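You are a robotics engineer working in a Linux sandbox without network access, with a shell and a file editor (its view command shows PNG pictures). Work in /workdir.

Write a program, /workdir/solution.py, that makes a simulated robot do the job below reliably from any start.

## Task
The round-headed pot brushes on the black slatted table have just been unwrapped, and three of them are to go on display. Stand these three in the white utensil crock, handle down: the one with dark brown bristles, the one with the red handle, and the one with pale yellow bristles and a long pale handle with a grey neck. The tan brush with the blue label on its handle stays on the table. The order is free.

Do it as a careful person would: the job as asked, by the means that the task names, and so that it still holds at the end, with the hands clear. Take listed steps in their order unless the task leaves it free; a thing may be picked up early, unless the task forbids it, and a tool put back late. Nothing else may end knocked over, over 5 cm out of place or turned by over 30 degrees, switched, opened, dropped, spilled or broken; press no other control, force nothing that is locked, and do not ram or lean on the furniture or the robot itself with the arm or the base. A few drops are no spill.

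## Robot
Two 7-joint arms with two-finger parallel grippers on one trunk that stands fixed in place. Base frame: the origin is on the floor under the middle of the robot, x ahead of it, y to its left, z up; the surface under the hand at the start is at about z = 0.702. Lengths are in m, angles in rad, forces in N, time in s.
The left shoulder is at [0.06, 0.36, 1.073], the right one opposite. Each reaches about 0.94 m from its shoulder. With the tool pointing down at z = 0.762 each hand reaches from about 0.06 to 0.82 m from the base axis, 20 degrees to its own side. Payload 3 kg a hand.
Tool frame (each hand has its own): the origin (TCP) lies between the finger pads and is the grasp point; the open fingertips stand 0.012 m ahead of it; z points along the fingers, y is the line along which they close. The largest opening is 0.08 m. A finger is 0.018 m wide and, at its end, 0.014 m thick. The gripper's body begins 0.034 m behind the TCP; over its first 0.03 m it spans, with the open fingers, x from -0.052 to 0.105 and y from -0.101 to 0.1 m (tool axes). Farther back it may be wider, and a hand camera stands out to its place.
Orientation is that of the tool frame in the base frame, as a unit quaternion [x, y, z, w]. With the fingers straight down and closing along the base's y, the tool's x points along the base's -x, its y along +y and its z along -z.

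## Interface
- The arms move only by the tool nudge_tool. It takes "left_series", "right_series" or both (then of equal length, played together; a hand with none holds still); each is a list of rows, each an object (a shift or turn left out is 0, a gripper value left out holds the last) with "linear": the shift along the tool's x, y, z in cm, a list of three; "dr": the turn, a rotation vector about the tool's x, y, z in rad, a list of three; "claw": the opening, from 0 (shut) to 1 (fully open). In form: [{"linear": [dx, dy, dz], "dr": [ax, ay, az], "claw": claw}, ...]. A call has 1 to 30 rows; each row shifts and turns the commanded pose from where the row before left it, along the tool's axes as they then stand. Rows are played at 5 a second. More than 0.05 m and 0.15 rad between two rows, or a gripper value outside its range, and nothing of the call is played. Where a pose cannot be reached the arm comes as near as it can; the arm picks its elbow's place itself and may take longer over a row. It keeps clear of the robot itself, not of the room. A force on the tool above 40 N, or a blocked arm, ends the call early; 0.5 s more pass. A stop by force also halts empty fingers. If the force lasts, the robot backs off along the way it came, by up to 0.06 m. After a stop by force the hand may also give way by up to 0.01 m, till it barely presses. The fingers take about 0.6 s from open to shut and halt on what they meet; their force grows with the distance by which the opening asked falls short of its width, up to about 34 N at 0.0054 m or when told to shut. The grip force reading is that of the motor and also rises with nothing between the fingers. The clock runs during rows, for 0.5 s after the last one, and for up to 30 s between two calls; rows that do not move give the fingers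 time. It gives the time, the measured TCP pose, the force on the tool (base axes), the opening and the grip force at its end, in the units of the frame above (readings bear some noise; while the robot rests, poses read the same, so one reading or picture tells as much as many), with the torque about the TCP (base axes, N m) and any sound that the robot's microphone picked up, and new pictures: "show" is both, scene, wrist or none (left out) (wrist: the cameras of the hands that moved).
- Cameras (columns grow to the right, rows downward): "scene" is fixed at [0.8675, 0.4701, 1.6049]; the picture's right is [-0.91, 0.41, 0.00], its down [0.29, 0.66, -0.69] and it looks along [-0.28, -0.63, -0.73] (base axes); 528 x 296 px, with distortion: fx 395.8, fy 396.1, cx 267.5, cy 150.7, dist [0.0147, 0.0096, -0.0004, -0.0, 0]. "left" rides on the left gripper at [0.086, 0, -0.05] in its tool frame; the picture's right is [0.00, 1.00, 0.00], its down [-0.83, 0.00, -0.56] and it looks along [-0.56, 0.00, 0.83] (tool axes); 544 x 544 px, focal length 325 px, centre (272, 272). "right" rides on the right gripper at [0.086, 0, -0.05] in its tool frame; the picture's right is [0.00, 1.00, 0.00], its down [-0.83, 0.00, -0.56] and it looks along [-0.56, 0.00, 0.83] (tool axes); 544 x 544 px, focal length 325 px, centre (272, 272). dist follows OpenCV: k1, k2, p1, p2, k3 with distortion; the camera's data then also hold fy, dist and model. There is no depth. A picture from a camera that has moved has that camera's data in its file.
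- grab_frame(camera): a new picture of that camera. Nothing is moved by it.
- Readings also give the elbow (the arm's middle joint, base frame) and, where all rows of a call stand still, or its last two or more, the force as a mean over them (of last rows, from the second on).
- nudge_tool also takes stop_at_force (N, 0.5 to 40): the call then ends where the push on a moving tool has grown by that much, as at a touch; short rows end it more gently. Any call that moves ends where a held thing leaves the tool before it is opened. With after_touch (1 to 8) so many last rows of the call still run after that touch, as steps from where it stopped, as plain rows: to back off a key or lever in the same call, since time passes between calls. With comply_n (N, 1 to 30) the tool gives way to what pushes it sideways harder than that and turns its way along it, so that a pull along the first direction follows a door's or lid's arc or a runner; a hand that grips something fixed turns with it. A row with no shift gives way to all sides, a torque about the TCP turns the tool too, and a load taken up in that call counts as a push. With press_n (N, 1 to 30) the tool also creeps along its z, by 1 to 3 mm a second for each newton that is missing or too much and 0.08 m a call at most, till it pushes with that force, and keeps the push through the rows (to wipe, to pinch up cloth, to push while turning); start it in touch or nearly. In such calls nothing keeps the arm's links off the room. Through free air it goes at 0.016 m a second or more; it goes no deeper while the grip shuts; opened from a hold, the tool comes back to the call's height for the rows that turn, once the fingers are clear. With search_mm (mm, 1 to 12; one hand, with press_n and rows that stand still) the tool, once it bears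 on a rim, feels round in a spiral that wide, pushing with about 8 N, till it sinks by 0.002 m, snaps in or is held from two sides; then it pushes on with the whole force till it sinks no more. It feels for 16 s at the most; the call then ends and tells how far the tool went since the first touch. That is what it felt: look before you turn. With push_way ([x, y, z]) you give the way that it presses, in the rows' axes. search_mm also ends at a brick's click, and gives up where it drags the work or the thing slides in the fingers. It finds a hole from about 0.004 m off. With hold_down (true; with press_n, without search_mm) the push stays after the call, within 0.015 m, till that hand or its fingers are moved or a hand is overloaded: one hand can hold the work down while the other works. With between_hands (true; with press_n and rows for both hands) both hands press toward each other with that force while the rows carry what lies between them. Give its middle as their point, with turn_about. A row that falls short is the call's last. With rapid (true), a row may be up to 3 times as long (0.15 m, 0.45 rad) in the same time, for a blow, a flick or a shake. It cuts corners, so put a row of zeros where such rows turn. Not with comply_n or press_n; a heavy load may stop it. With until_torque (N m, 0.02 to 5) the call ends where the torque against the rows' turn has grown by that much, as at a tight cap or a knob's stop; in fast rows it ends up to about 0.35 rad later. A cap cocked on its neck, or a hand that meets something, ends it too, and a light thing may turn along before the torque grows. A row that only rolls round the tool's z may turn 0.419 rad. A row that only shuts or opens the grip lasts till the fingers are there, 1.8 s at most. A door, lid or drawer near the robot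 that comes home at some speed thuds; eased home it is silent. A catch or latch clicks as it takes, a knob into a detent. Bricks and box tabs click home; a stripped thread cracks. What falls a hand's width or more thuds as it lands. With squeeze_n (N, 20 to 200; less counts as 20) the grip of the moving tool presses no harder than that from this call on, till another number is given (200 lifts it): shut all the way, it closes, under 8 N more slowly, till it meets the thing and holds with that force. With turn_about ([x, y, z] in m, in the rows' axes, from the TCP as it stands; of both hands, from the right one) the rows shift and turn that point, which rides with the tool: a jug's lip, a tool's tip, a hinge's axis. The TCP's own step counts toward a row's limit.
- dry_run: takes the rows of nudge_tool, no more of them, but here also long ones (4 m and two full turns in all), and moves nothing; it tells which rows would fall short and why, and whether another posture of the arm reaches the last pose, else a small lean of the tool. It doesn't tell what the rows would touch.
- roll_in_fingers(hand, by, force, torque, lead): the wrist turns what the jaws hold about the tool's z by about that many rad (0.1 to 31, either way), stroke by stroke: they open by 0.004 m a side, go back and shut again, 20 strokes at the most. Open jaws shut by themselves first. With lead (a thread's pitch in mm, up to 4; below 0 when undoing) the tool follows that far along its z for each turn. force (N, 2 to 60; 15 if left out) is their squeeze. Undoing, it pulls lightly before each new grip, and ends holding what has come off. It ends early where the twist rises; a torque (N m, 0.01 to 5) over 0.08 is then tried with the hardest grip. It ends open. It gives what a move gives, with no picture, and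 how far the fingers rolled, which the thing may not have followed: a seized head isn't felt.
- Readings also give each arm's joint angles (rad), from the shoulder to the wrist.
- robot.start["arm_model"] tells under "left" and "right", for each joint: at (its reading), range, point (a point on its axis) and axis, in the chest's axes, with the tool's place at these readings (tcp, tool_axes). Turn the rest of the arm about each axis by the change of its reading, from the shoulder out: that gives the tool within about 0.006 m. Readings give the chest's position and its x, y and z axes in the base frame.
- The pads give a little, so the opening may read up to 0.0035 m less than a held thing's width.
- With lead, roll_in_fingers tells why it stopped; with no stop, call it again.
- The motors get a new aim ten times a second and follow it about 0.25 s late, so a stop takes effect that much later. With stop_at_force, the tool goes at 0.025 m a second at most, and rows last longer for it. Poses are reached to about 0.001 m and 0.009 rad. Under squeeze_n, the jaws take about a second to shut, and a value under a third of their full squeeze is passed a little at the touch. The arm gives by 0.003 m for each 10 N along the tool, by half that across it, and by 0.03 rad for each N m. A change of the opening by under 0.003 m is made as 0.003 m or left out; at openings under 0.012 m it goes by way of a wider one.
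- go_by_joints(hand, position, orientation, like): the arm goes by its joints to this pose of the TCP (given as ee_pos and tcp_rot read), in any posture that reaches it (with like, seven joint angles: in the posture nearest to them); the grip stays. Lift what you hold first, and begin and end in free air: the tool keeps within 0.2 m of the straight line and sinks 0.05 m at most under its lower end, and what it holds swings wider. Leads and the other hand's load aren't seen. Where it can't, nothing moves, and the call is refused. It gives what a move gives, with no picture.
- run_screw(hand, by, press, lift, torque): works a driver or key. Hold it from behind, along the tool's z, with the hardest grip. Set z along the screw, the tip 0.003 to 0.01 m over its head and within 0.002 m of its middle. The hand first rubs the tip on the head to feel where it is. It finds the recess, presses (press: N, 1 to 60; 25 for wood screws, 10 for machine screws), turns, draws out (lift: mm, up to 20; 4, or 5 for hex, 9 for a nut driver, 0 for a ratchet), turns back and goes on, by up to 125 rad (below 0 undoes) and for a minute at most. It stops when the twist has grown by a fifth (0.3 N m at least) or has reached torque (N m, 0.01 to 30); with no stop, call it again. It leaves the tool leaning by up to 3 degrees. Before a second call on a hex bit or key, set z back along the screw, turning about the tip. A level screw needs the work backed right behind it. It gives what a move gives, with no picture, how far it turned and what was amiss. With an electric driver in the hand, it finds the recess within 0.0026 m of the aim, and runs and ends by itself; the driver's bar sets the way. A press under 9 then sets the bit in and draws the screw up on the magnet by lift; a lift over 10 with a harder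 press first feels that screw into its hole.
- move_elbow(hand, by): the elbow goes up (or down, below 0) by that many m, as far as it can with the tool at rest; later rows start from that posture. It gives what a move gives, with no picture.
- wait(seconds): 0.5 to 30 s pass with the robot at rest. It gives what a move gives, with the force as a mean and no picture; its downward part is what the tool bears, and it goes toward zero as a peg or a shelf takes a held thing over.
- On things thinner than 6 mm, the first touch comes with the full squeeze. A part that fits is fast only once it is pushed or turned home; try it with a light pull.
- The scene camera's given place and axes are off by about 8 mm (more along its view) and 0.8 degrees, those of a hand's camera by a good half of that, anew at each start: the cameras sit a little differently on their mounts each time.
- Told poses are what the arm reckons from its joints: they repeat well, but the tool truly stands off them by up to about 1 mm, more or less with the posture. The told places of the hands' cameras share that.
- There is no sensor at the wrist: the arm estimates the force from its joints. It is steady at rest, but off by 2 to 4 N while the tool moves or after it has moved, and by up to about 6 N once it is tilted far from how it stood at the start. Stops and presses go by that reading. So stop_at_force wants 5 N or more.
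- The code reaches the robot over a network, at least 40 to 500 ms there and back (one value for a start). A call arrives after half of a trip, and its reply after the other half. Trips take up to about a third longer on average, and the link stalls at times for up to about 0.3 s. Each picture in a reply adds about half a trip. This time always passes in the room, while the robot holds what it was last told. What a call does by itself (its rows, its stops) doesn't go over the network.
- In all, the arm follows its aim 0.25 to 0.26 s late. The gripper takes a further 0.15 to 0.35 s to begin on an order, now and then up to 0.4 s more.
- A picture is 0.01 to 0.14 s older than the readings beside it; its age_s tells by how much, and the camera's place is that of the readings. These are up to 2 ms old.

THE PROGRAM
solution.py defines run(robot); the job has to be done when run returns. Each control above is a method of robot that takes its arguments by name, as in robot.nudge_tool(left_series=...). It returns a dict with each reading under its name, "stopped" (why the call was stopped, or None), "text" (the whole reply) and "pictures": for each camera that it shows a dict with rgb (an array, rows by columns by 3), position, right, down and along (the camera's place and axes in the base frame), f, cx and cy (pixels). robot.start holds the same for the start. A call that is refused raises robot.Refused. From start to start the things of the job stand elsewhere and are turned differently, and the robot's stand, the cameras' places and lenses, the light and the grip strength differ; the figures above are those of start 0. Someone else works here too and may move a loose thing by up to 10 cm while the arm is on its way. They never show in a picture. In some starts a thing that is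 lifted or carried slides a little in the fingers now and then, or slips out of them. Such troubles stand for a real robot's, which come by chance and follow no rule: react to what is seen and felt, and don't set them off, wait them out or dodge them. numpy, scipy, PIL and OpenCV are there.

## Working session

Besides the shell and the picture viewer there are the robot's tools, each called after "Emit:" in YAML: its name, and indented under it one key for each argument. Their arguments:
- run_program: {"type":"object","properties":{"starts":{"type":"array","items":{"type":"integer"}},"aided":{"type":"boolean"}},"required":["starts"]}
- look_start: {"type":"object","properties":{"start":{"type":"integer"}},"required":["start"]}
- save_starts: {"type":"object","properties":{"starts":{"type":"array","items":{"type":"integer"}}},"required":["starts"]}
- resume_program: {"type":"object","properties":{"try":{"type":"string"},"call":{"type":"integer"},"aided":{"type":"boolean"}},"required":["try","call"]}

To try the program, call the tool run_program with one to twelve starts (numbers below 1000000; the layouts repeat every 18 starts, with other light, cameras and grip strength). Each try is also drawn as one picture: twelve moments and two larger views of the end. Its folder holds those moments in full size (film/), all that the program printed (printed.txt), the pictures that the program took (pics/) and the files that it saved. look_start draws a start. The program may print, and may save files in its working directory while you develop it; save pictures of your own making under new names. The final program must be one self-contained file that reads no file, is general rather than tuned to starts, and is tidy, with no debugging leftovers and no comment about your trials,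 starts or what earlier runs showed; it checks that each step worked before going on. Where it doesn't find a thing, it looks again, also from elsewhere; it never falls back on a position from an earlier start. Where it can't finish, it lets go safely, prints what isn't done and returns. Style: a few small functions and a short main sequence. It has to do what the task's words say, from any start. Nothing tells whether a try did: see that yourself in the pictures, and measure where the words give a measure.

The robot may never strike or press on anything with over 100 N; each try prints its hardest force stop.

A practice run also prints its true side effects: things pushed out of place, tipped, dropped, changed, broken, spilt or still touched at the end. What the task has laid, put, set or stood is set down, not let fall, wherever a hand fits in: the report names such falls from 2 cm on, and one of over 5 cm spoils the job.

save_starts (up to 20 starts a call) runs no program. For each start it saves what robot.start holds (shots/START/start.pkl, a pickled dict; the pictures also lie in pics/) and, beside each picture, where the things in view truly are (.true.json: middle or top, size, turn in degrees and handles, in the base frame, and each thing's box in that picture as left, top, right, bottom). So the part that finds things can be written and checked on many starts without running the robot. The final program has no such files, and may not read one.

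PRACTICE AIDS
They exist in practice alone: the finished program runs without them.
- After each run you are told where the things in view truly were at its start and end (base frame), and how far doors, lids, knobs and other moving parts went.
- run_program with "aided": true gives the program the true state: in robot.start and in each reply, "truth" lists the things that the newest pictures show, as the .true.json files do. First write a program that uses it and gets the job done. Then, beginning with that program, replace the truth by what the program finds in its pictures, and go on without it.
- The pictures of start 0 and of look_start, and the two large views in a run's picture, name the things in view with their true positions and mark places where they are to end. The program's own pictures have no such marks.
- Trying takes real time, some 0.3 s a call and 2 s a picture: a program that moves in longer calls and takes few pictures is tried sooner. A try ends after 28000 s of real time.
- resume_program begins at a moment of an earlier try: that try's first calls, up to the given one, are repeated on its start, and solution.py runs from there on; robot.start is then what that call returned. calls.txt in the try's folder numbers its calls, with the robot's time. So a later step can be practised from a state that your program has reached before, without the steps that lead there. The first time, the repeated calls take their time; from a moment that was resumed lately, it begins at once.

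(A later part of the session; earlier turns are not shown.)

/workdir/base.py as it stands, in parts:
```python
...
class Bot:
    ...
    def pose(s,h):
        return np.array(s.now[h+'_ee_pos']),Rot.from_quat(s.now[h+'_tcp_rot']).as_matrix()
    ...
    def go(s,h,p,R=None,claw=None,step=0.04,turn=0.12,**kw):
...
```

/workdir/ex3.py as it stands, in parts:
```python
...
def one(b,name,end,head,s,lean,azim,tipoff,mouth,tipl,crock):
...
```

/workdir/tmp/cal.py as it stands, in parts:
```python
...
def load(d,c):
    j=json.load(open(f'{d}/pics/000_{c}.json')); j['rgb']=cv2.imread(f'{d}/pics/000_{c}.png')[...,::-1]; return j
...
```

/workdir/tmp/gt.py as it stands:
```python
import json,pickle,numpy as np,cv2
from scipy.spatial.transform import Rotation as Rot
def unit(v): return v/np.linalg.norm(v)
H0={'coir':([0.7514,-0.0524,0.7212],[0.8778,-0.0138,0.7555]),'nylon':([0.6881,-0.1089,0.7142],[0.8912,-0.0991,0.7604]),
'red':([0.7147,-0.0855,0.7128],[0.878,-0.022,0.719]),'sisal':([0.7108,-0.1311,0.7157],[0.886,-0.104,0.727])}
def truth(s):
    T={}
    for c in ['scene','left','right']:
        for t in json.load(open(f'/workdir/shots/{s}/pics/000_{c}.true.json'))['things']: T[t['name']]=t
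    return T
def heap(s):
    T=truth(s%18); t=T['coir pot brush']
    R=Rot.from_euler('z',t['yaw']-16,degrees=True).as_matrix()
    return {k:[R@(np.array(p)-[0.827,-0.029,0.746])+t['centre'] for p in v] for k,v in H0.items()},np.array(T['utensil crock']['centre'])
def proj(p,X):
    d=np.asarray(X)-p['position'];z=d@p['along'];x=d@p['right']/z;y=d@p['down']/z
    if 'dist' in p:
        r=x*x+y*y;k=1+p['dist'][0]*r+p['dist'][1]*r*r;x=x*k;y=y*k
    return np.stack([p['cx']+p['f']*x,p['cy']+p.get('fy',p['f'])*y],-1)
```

View /workdir/tmp/m.png

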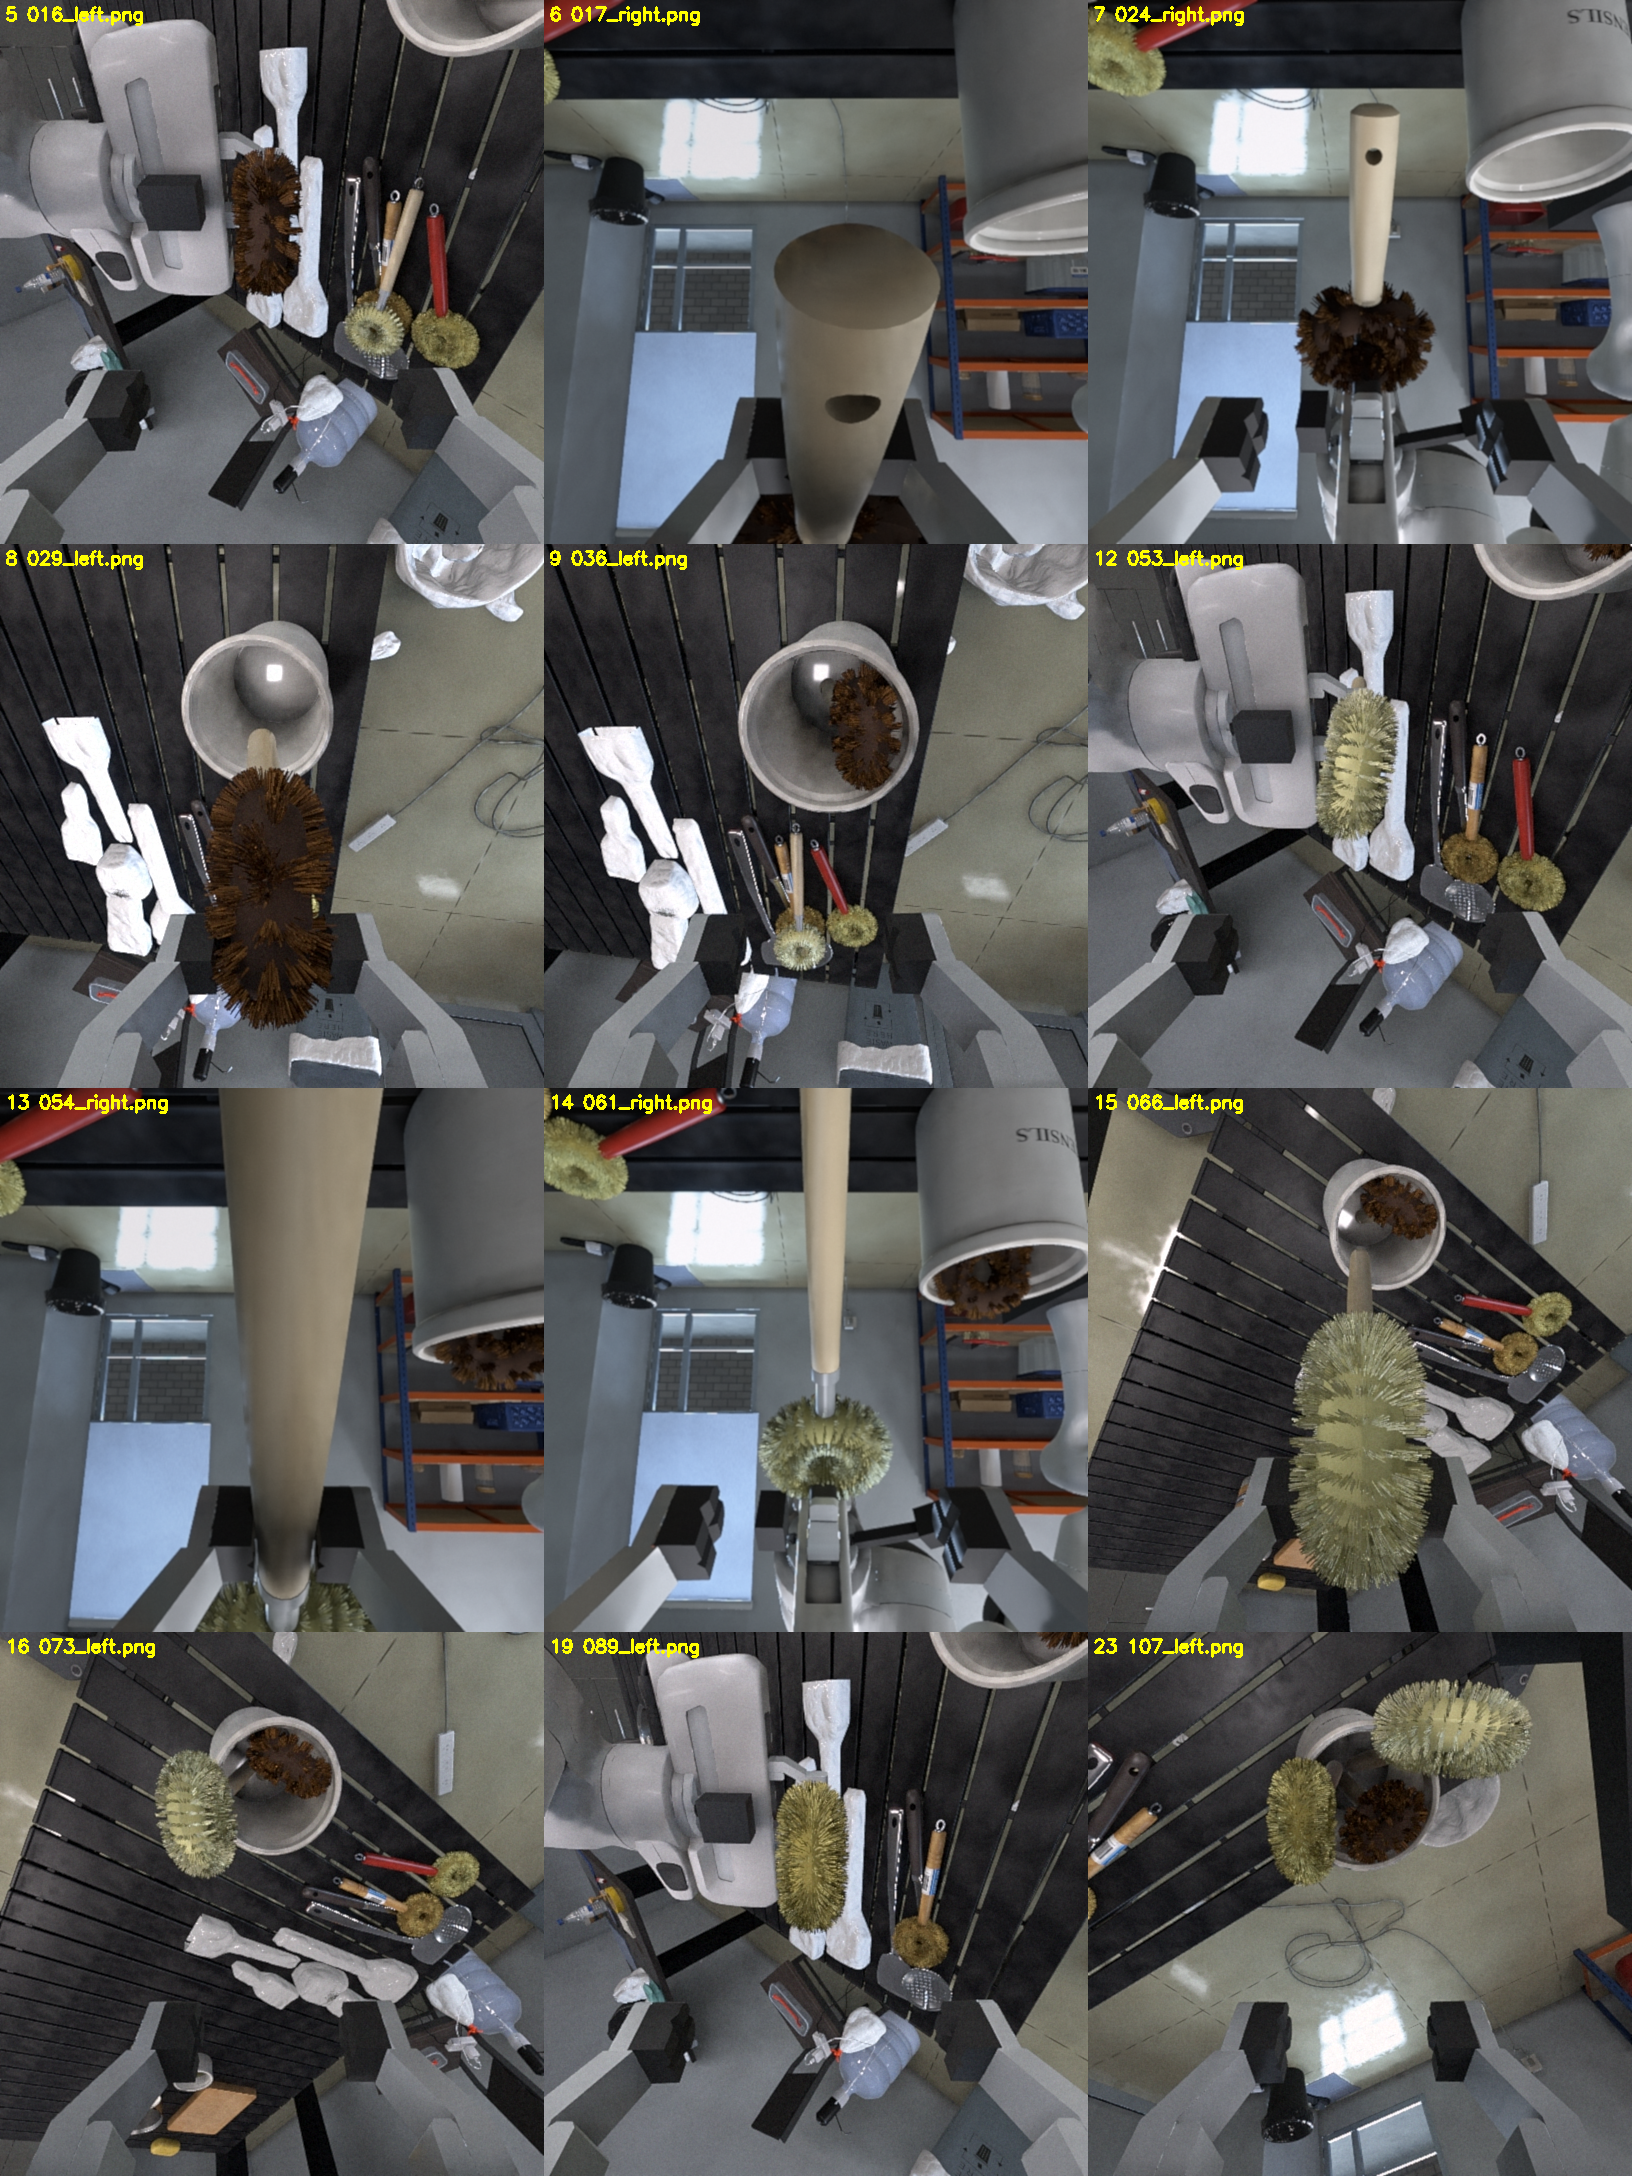

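```bash
mkdir -p /workdir/src; cd /workdir; cat > src/a_head.py <<'E'
"""Stand three pot brushes, handle down, in the utensil crock.

One hand lifts a brush by its handle and offers the head to the other, which takes it by
its faces, lowers it into the crock until the handle touches the bottom, and lets go.
A pose is a pair (position, rotation matrix). A brush's pose has its origin in the middle
of the head, x from the handle to the head and z across the head's faces.
"""
from collections import namedtuple
from itertools import product

import cv2
import numpy as np
from scipy.spatial.transform import Rotation

Brush = namedtuple("Brush", "name bristles handle neck end tip radius")
# neck, end, tip: from the middle of the head to the handle's two ends and to its hanging ring.
# The brushes on top of the heap come first; the short one needs the crock's whole mouth.
BRUSHES = [Brush("dark brown", "brown", "wood", 0.043, 0.135, 0.135, 0.0103),
           Brush("pale yellow", "yellow", "wood", 0.067, 0.209, 0.229, 0.0087),
           Brush("red-handled", "olive", "red", 0.042, 0.175, 0.195, 0.0092)]
HEAD_RING, HEAD_TUBE = 0.023, 0.017
TABLE = 0.702
CROCK_RADIUS, CROCK_WALL, CROCK_FLOOR, CROCK_RIM = 0.0615, 0.008, TABLE + 0.007, TABLE + 0.16

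# Hue in degrees, saturation and brightness, each as a range, in logarithmic colour.
COLOURS = {"wood": ((35, 76), (0.07, 0.36), (4.0, 9.0)),
           "red": ((-20, 28), (0.35, 9.0), (2.8, 9.0)),
           "brown": ((30, 68), (0.27, 9.0), (0.0, 4.3)),
           "yellow": ((79, 120), (0.12, 0.50), (3.9, 9.0)),
           "olive": ((75, 105), (0.33, 9.0), (3.2, 9.0)),
           "white": ((-999, 999), (-9.0, 0.16), (4.15, 9.0)),
           "black": ((-999, 999), (-9.0, 0.2), (0.0, 4.1))}

X, Y, UP = np.eye(3)
RNG = np.random.default_rng(0)


class Setback(Exception):
    """A step did not work; the brush is to be looked for and tried again."""


# ---------------------------------------------------------------- geometry

def unit(v):
    return v / np.maximum(np.linalg.norm(v, axis=-1, keepdims=True), 1e-9)


def across(v, axis):
    """The direction of v's part at right angles to a unit axis."""
    return unit(v - np.sum(v * axis, axis=-1, keepdims=True) * axis)


def turn(vector):
    return Rotation.from_rotvec(vector).as_matrix()


def frame(x, z):
    """The rotation with this x axis, and its z axis as near to z as may be."""
    x = unit(x)
    z = across(z, x)
    return np.stack([x, np.cross(z, x), z], axis=-1)


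def level(angle):
    return np.stack([np.cos(angle), np.sin(angle), 0 * angle], axis=-1)


def circle(count):
    return level(np.arange(count) * 2 * np.pi / count)


def grid(*axes):
    return np.stack(np.meshgrid(*axes), axis=-1).reshape(-1, len(axes))


def compose(a, b):
    return a[0] + a[1] @ b[0], a[1] @ b[1]


def invert(a):
    return -a[1].T @ a[0], a[1].T


def maximise(score, spread, rounds=14, count=500):
    """Cross-entropy search round zero; score(samples, gap) is judged ever more finely."""
    mean, cover = np.zeros(len(spread)), np.diag(np.square(spread))
    for gap in np.geomspace(0.005, 0.001, rounds):
        samples = RNG.multivariate_normal(mean, cover, count)
        samples[0] = mean
        best = samples[np.argsort(-score(samples, gap))[:count // 16]]
        cover = 0.25 * cover + 0.75 * (best - mean).T @ (best - mean) / len(best)
        mean = best.mean(axis=0)
    return mean


def peaks(places, scores, count, apart):
    """The indices of the best scores whose places lie apart from each other."""
    found, scores = [], scores.copy()
    while len(found) < count and scores.max() > -np.inf:
        found.append(scores.argmax())
        scores[np.linalg.norm(places - places[found[-1]], axis=1) < apart] = -np.inf
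    return found


E
cat > src/b_see.py <<'E'
# ---------------------------------------------------------------- seeing

def within(values, limits, soft):
    return np.clip(np.minimum(values - limits[0], limits[1] - values) / soft + 0.5, 0, 1)


def colour_maps(rgb):
    """For each named colour, how well each pixel has it; and the brightness."""
    log = np.log(cv2.GaussianBlur(rgb.astype(np.float32), (0, 0), 0.8) + 6)
    light = log.mean(axis=2)
    tint = log[..., :2] - log[..., 1:]
    tint -= np.median(tint[np.linalg.norm(tint, axis=2) < 0.16], axis=0) + np.float32([0, 0.01])
    hue, depth = np.degrees(np.arctan2(tint[..., 1], tint[..., 0])), np.linalg.norm(tint, axis=2)
    maps = {name: within(hue, hues, 16) * within(depth, depths, 0.09) * within(light, lights, 0.5)
            for name, (hues, depths, lights) in COLOURS.items()}
    return dict(maps, light=light)


class View:
    """A picture that can be read at points in space."""

    def __init__(self, picture, mount_error=np.zeros(3)):
        self.axes = np.column_stack([picture["right"], picture["down"], picture["along"]])
        self.eye = picture["position"] + self.axes @ mount_error
        self.focal = np.array([picture["f"], picture.get("fy", picture["f"])])
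        self.centre = np.array([picture["cx"], picture["cy"]])
        self.bulge = picture.get("dist", [0, 0])[:2]
        self.maps = colour_maps(picture["rgb"])

    def read(self, name, points):
        """The map's values at an array (n, m, 3) of points; 0 outside the picture."""
        local = (points - self.eye) @ self.axes
        flat = np.clip(local[..., :2] / np.maximum(local[..., 2:], 1e-4), -3, 3)
        r2 = np.sum(flat ** 2, axis=-1, keepdims=True)
        pixels = flat * (1 + self.bulge[0] * r2 + self.bulge[1] * r2 ** 2) * self.focal + self.centre
        return cv2.remap(self.maps[name], pixels.astype(np.float32), None, cv2.INTER_LINEAR)

    def step(self, name, points, outward):
        """By how much the map falls across an outline."""
        return self.read(name, points - outward) - self.read(name, points + outward)


def mount_error(picture, tool, opening):
    """Where a hand's camera truly sits, in its own axes, from the edges of the dark finger pads."""
    view = View(picture)
    side = np.linspace([0.009, 0.0092, 0.009], [0.009, 0.0092, -0.005], 14)
    base = np.linspace([0.0085, 0.008, -0.0055], [-0.0085, 0.008, -0.0055], 14)
    edge = np.vstack([side, base]) + Y * opening / 2
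    edges = np.vstack([edge, edge * [1, -1, 1]])
    inward = -np.sign(edges[:, 1:2]) * tool[1][:, 1]
    edges = tool[0] + edges @ tool[1].T
    error = np.zeros(3)
    for reach, gap in ((0.015, 0.0008), (0.002, 0.0003)):
        errors = error + grid(*[np.linspace(-reach, reach, 31)] * 3)
        contrast = view.step("light", edges - errors[:, None], inward * gap)
        error = errors[np.tanh(contrast / 0.5).mean(axis=1).argmax()]
    return view.axes.T @ error


def head_score(brush, view, places, turns, gap):
    """How well the picture shows this brush's head at each of these poses."""
    place, normal = places[:, None], turns[:, None, :, 2]
    ray = unit(place - view.eye)
    outward = across(circle(20) @ view.axes.T, ray)
    ring = place + HEAD_RING * across(outward, normal)
    outline = view.step(brush.bristles, ring + HEAD_TUBE * outward, outward * (gap + 0.003))
    return 0.7 * outline.mean(axis=1) + 0.3 * view.read(brush.bristles, ring).mean(axis=1)


def handle_score(brush, view, places, turns, gap):
    """How well the picture shows the handle's two sides and its end at each of these poses."""
    place, axis = places[:, None], turns[:, None, :, 0]
    middle = place - np.linspace(brush.neck + 0.004, brush.end - 0.004, 14)[:, None] * axis
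    side = unit(np.cross(axis, middle - view.eye))
    sides = sum(view.step(brush.handle, middle + way * brush.radius, way * gap) for way in (side, -side))
    end = place - brush.end * axis
    ray = unit(end - view.eye)
    outward = across(-axis, ray)
    tip = view.step(brush.handle, end + brush.radius * outward * np.abs(np.sum(ray * axis, -1, keepdims=True)),
                    outward * 1.5 * gap)
    return 0.425 * sides.mean(axis=1) + 0.15 * tip[:, 0]


def brush_score(brush, views, places, turns, gap):
    return sum(head_score(brush, view, places, turns, gap) + handle_score(brush, view, places, turns, gap)
               for view in views) / (2 * len(views))


def match(score, brush, views, pose):
    return score(brush, views, pose[0][None], pose[1][None], 0.003)[0]


def fit_brush(brush, views, pose, spread, pivot=0.0):
    """The pose near this one that best fits the views. It may shift along, and turn about, its own
    axes by about `spread`; it turns about the point `pivot` down the handle."""
    def moved(changes):
        turns = pose[1] @ turn(changes[:, 3:])
        return pose[0] + (changes[:, :3] - pivot * X) @ pose[1].T + pivot * turns[:, :, 0], turns

    def score(changes, gap):
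        return brush_score(brush, views, *moved(changes), gap) - 0.004 * np.sum((changes / spread) ** 2, axis=1)

    places, turns = moved(maximise(score, spread)[None])
    return places[0], turns[0]


def spot_brush(brush, view):
    """The likeliest pose of a brush lying on the table in one view, and how well it fits."""
    places = grid(np.arange(0.1, 1.15, 0.012), np.arange(-0.95, 0.95, 0.012), [TABLE + 0.035])
    heads = head_score(brush, view, places, np.eye(3)[None], 0.006)
    near = places[peaks(places, heads, 12, 0.02)]
    places = np.concatenate([near + (view.eye - near) * rise / (view.eye[2] - TABLE) for rise in (-0.017, 0, 0.02)])
    slopes = (places[:, 2] - TABLE - 0.011) / brush.end
    turns = frame((circle(120) + slopes[:, None, None] * UP).reshape(-1, 3), UP)
    places = np.repeat(places, 120, axis=0)
    scores = brush_score(brush, [view], places, turns, 0.006)
    poses = [fit_brush(brush, [view], (places[i], turns[i]), [0.006, 0.006, 0.004, 0.1, 0.03, 0.05], brush.end / 2)
             for i in peaks(places - brush.end * turns[:, :, 0], scores, 3, 0.015)]
    return max(((match(brush_score, brush, [view], pose), pose) for pose in poses), key=lambda found: found[0])


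def crock_score(view, places, gap):
    """How well the picture shows the white crock with the middle of its rim at each of these places."""
    place, radial = places[:, None], circle(36)
    rim = view.read("light", place + (CROCK_RADIUS - CROCK_WALL / 2) * radial)
    bright = sum(np.tanh((rim - view.read("light", place + radius * radial)) / 0.3)
                 for radius in (CROCK_RADIUS + gap, CROCK_RADIUS - CROCK_WALL - gap))
    middle = place - np.linspace(0, CROCK_RIM - TABLE, 6)[:, None] * UP
    side = unit(np.cross(UP, middle - view.eye))
    far = unit((place - view.eye) * [1, 1, 0])
    arc = unit(far + np.linspace(-1.5, 1.5, 7)[:, None] * side[:, :1])
    outline = [view.step("white", centre + way * CROCK_RADIUS, way * 2 * gap)
               for centre, way in ((middle, side), (middle, -side), (place, arc), (middle[:, -1:], -arc))]
    filled = view.read("white", place + (CROCK_RADIUS - 0.006) * radial)
    return (0.25 * bright.mean(axis=1) + 0.5 * np.hstack(outline).mean(axis=1)) * filled.mean(axis=1)


def spot_crock(view):
    """The likeliest place of the crock's rim in one view, and how well it fits."""
    places = grid(np.arange(0.1, 1.1, 0.008), np.arange(-0.9, 0.9, 0.008), [CROCK_RIM])
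    found = []
    for place in places[peaks(places, crock_score(view, places, 0.006), 4, 0.02)]:
        shift = maximise(lambda shifts, gap: crock_score(view, place + shifts, gap + 0.001), [0.006, 0.006, 1e-6], 8, 160)
        found.append((crock_score(view, (place + shift)[None], 0.003)[0], place + shift))
    return max(found, key=lambda one: one[0])


E
cat > tmp/lib.py <<'E'
import sys,pickle,time;sys.path.insert(0,'/workdir/tmp')
import gt
exec(open('/workdir/src/a_head.py').read()+open('/workdir/src/b_see.py').read())
np.set_printoptions(precision=3,suppress=True,linewidth=200)
def px(v,P):
    l=(np.asarray(P)-v.eye)@v.axes;return l[...,:2]/np.maximum(l[...,2:],1e-3)*v.focal+v.centre
def poly(im,v,P,c,closed=False): cv2.polylines(im,[np.clip(px(v,P)*8,-1e5,1e5).astype(np.int32)],closed,c,1,cv2.LINE_AA,3)
def draw(im,v,b,pose,c=(0,255,0)):
    p,R=pose;ray=unit(p-v.eye);o=across(circle(30)@v.axes.T,ray)
    poly(im,v,p+HEAD_RING*across(o,R[:,2])+HEAD_TUBE*o,c,True)
    m=p-np.linspace(b.neck,b.end,8)[:,None]*R[:,0];s=unit(np.cross(R[:,0],m-v.eye))*b.radius
    poly(im,v,np.vstack([m+s,(m-s)[::-1]]),c,True)
def drawc(im,v,p,c=(255,0,255)):
    poly(im,v,p+CROCK_RADIUS*circle(40),c,True);poly(im,v,p+CROCK_RADIUS*circle(40)-.16*UP,c,True)
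def sheet(ims,n,path='/workdir/tmp/m.png',k=1):
    o=[]
    for im in ims:
        t=np.zeros((544,544,3),np.uint8);t[:im.shape[0],:im.shape[1]]=im if im.ndim==3 else np.dstack([im]*3);o.append(t)
    while len(o)%n:o.append(o[0]*0)
    m=np.vstack([np.hstack(o[i:i+n]) for i in range(0,len(o),n)])
    cv2.imwrite(path,cv2.resize(m,None,fx=k,fy=k,interpolation=cv2.INTER_AREA)[...,::-1])
E
cat > tmp/t1.py <<'E'
from lib import *
pics=pickle.load(open('tmp/pics.pkl','rb'))
t0=time.time()
for s,t,p in pics:
    if t not in('start','scene','far0') : continue
    H,c=gt.heap(s);v=View(p);out=f'{s:3d} {t:5s}'
    for b,k in zip(BRUSHES,['coir','nylon','red']):
        q,(P,R)=spot_brush(b,v);out+=f' | {q:.2f} h{1000*np.linalg.norm(P-H[k][1]):4.0f} e{1000*np.linalg.norm(P-b.end*R[:,0]-H[k][0]):4.0f}'
    q,P=spot_crock(v);uv=gt.proj(p,np.r_[c[:2],.862]);vis=(uv>0).all() and uv[0]<p['rgb'].shape[1] and uv[1]<p['rgb'].shape[0]
    print(out,f'| crock {q:.2f} {1000*np.linalg.norm(P[:2]-c[:2]):4.0f}',vis)
print(time.time()-t0)
E
python3 tmp/t1.py
```

```text
  0 start | 0.45 h  66 e  51 | 0.50 h   3 e   9 | 0.34 h   7 e   5 | crock 0.19    1 False
  0 start | 0.92 h   5 e   8 | 0.88 h   8 e  10 | 0.48 h  11 e   7 | crock 0.68    2 True
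  0 scene | 0.89 h  28 e  18 | 0.82 h  12 e  15 | 0.32 h  42 e  21 | crock 0.51   13 True
  1 start | 0.88 h  11 e  12 | 0.85 h  10 e   9 | 0.30 h  30 e   9 | crock 0.27  467 False
  1 start | 0.92 h  12 e  12 | 0.87 h  12 e  14 | 0.46 h   8 e   3 | crock 0.28  287 False
  1 scene | 0.89 h  19 e  25 | 0.78 h  18 e  13 | 0.46 h  22 e  21 | crock 0.66   15 True
  2 start | 0.78 h   8 e   5 | 0.72 h   4 e   9 | 0.45 h   6 e   8 | crock 0.20  667 False
  2 start | 0.49 h  12 e  10 | 0.70 h  20 e   9 | 0.31 h  14 e   7 | crock 0.85    3 True
  2 scene | 0.75 h   9 e  16 | 0.77 h  15 e  10 | 0.45 h  11 e  11 | crock 0.65   10 True
  3 start | 0.70 h  33 e  14 | 0.75 h   7 e   7 | 0.39 h  15 e   6 | crock 0.22  510 False
  3 start | 0.90 h  11 e   9 | 0.85 h  13 e  14 | 0.48 h   6 e   1 | crock 0.25  406 False
  3 scene | 0.81 h  20 e  19 | 0.76 h  15 e  30 | 0.41 h  26 e  24 | crock 0.26   33 True
  4 start | 0.89 h  13 e   9 | 0.78 h  11 e   9 | 0.34 h  48 e  14 | crock 0.17  503 False
  4 start | 0.84 h  13 e   9 | 0.84 h  10 e  12 | 0.44 h  14 e   4 | crock 0.26  337 False
  4 scene | 0.86 h  14 e   9 | 0.84 h   6 e  12 | 0.43 h   9 e  19 | crock 0.54   14 True
  5 start | 0.90 h  16 e  10 | 0.79 h   6 e   6 | 0.35 h  13 e  15 | crock 0.21  635 False
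  5 start | 0.45 h 716 e 741 | 0.32 h 698 e 627 | 0.10 h 673 e 708 | crock 0.70    3 True
  5 scene | 0.86 h  30 e  27 | 0.85 h  22 e  21 | 0.42 h  18 e  25 | crock 0.72   11 True
  6 start | 0.32 h  43 e 178 | 0.47 h  44 e  30 | 0.35 h  12 e   8 | crock 0.22  511 False
  6 start | 0.91 h  12 e  10 | 0.93 h   7 e   8 | 0.39 h  26 e  25 | crock 0.26  327 False
  6 scene | 0.94 h  15 e  14 | 0.86 h  11 e  18 | 0.33 h  22 e  11 | crock 0.61   14 True
  7 start | 0.92 h  17 e   6 | 0.86 h   9 e   7 | 0.30 h  11 e  10 | crock 0.17  696 False
  7 start | 0.86 h  11 e   9 | 0.92 h  13 e  14 | 0.54 h  13 e   6 | crock 0.21  411 False
  7 scene | 0.89 h   8 e   6 | 0.80 h  13 e  14 | 0.55 h  17 e  22 | crock 0.33   20 True
  8 start | 0.90 h   5 e   8 | 0.81 h   5 e   4 | 0.39 h   8 e   3 | crock 0.23  390 False
  8 start | 0.86 h   6 e   7 | 0.85 h   8 e   9 | 0.54 h   7 e   5 | crock 0.29  344 False
  8 scene | 0.85 h  21 e  12 | 0.76 h   5 e   7 | 0.37 h  11 e  11 | crock 0.63    1 True
  9 start | 0.56 h  16 e   4 | 0.62 h   2 e   9 | 0.33 h  13 e   3 | crock 0.21  543 False
  9 start | 0.94 h   7 e   7 | 0.93 h   9 e   7 | 0.51 h  16 e  10 | crock 0.26  435 False
  9 scene | 0.89 h  21 e  20 | 0.77 h  16 e  20 | 0.36 h  16 e  16 | crock 0.47   19 True
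 10 start | 0.85 h  13 e   7 | 0.79 h   7 e   7 | 0.30 h  13 e  17 | crock 0.19  529 False
 10 start | 0.84 h   7 e  11 | 0.79 h  11 e  13 | 0.47 h   6 e   3 | crock 0.28  323 False
 10 scene | 0.58 h  55 e  38 | 0.75 h  61 e  25 | 0.48 h  24 e  29 | crock 0.65   20 True
 11 start | 0.41 h  64 e  26 | 0.51 h  14 e   3 | 0.39 h  23 e   6 | crock 0.22  414 False
 11 start | 0.76 h   9 e   9 | 0.80 h   9 e   6 | 0.47 h  12 e   4 | crock 0.52    3 True
 11 scene | 0.89 h  11 e  15 | 0.80 h  16 e  12 | 0.51 h  13 e  13 | crock 0.39   12 True
 12 start | 0.85 h  10 e   5 | 0.89 h   6 e   6 | 0.34 h   8 e   6 | crock 0.20  458 False
 12 start | 0.89 h   5 e   5 | 0.89 h   8 e   6 | 0.51 h  10 e   8 | crock 0.26  378 True
 12 scene | 0.81 h  19 e  27 | 0.81 h  16 e  12 | 0.40 h  18 e  22 | crock 0.45   13 True
 13 start | 0.80 h  12 e   8 | 0.69 h   8 e   9 | 0.31 h  28 e  10 | crock 0.23  359 True
 13 start | 0.75 h  20 e  14 | 0.66 h   8 e  11 | 0.46 h   8 e   3 | crock 0.23  334 False
 13 scene | 0.74 h   8 e  17 | 0.76 h  20 e  22 | 0.26 h  39 e  29 | crock 0.80   17 True
 14 start | 0.92 h  16 e   7 | 0.80 h  14 e  11 | 0.33 h  26 e  13 | crock 0.18  668 False
 14 start | 0.89 h   6 e   9 | 0.80 h  15 e   7 | 0.45 h   7 e   7 | crock 0.24  473 False
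 14 scene | 0.74 h  20 e  18 | 0.69 h  12 e  15 | 0.56 h  11 e  13 | crock 0.19  272 True
 15 start | 0.89 h  13 e   7 | 0.91 h   4 e   5 | 0.33 h  32 e  10 | crock 0.19  599 False
 15 start | 0.90 h   8 e   7 | 0.93 h  12 e  13 | 0.42 h   7 e   5 | crock 0.28  346 False
 15 scene | 0.92 h  11 e  13 | 0.87 h  10 e   5 | 0.45 h  42 e   9 | crock 0.53    7 True
 16 start | 0.62 h  12 e  17 | 0.72 h   8 e  10 | 0.30 h  20 e   8 | crock 0.20  527 False
 16 start | 0.89 h   6 e   8 | 0.90 h   8 e   4 | 0.46 h   6 e   5 | crock 0.22  415 False
 16 scene | 0.90 h  15 e  15 | 0.79 h  18 e  16 | 0.34 h  82 e  35 | crock 0.48   18 True
 17 start | 0.80 h  11 e   6 | 0.71 h   6 e   5 | 0.31 h   6 e   6 | crock 0.20  457 False
 17 start | 0.76 h  11 e   9 | 0.79 h  10 e  18 | 0.53 h  13 e   7 | crock 0.24  289 True
 17 scene | 0.79 h  10 e  13 | 0.71 h   8 e   8 | 0.48 h   7 e   9 | crock 0.44   20 True
108 far0  | 0.95 h   8 e   7 | 0.88 h   5 e   7 | 0.51 h   7 e  13 | crock 0.09  410 False
126 far0  | 0.94 h   8 e   8 | 0.89 h   2 e   2 | 0.51 h   5 e  16 | crock 0.11  585 False
144 far0  | 0.93 h  11 e   8 | 0.89 h   4 e   4 | 0.48 h   7 e  10 | crock 0.09  558 False
 18 far0  | 0.95 h  11 e   9 | 0.85 h   6 e   6 | 0.53 h  10 e  23 | crock 0.16  408 False
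 36 far0  | 0.94 h   7 e  11 | 0.89 h   5 e   6 | 0.51 h   6 e  14 | crock 0.12  542 False
 54 far0  | 0.96 h  11 e   7 | 0.88 h   1 e   6 | 0.46 h  30 e  30 | crock 0.11  732 False
 72 far0  | 0.96 h   8 e  10 | 0.88 h   5 e   5 | 0.51 h   7 e  13 | crock 0.10  680 False
 90 far0  | 0.94 h   9 e  10 | 0.87 h   5 e   7 | 0.51 h   6 e  10 | crock 0.15  752 False
89.14303493499756
```

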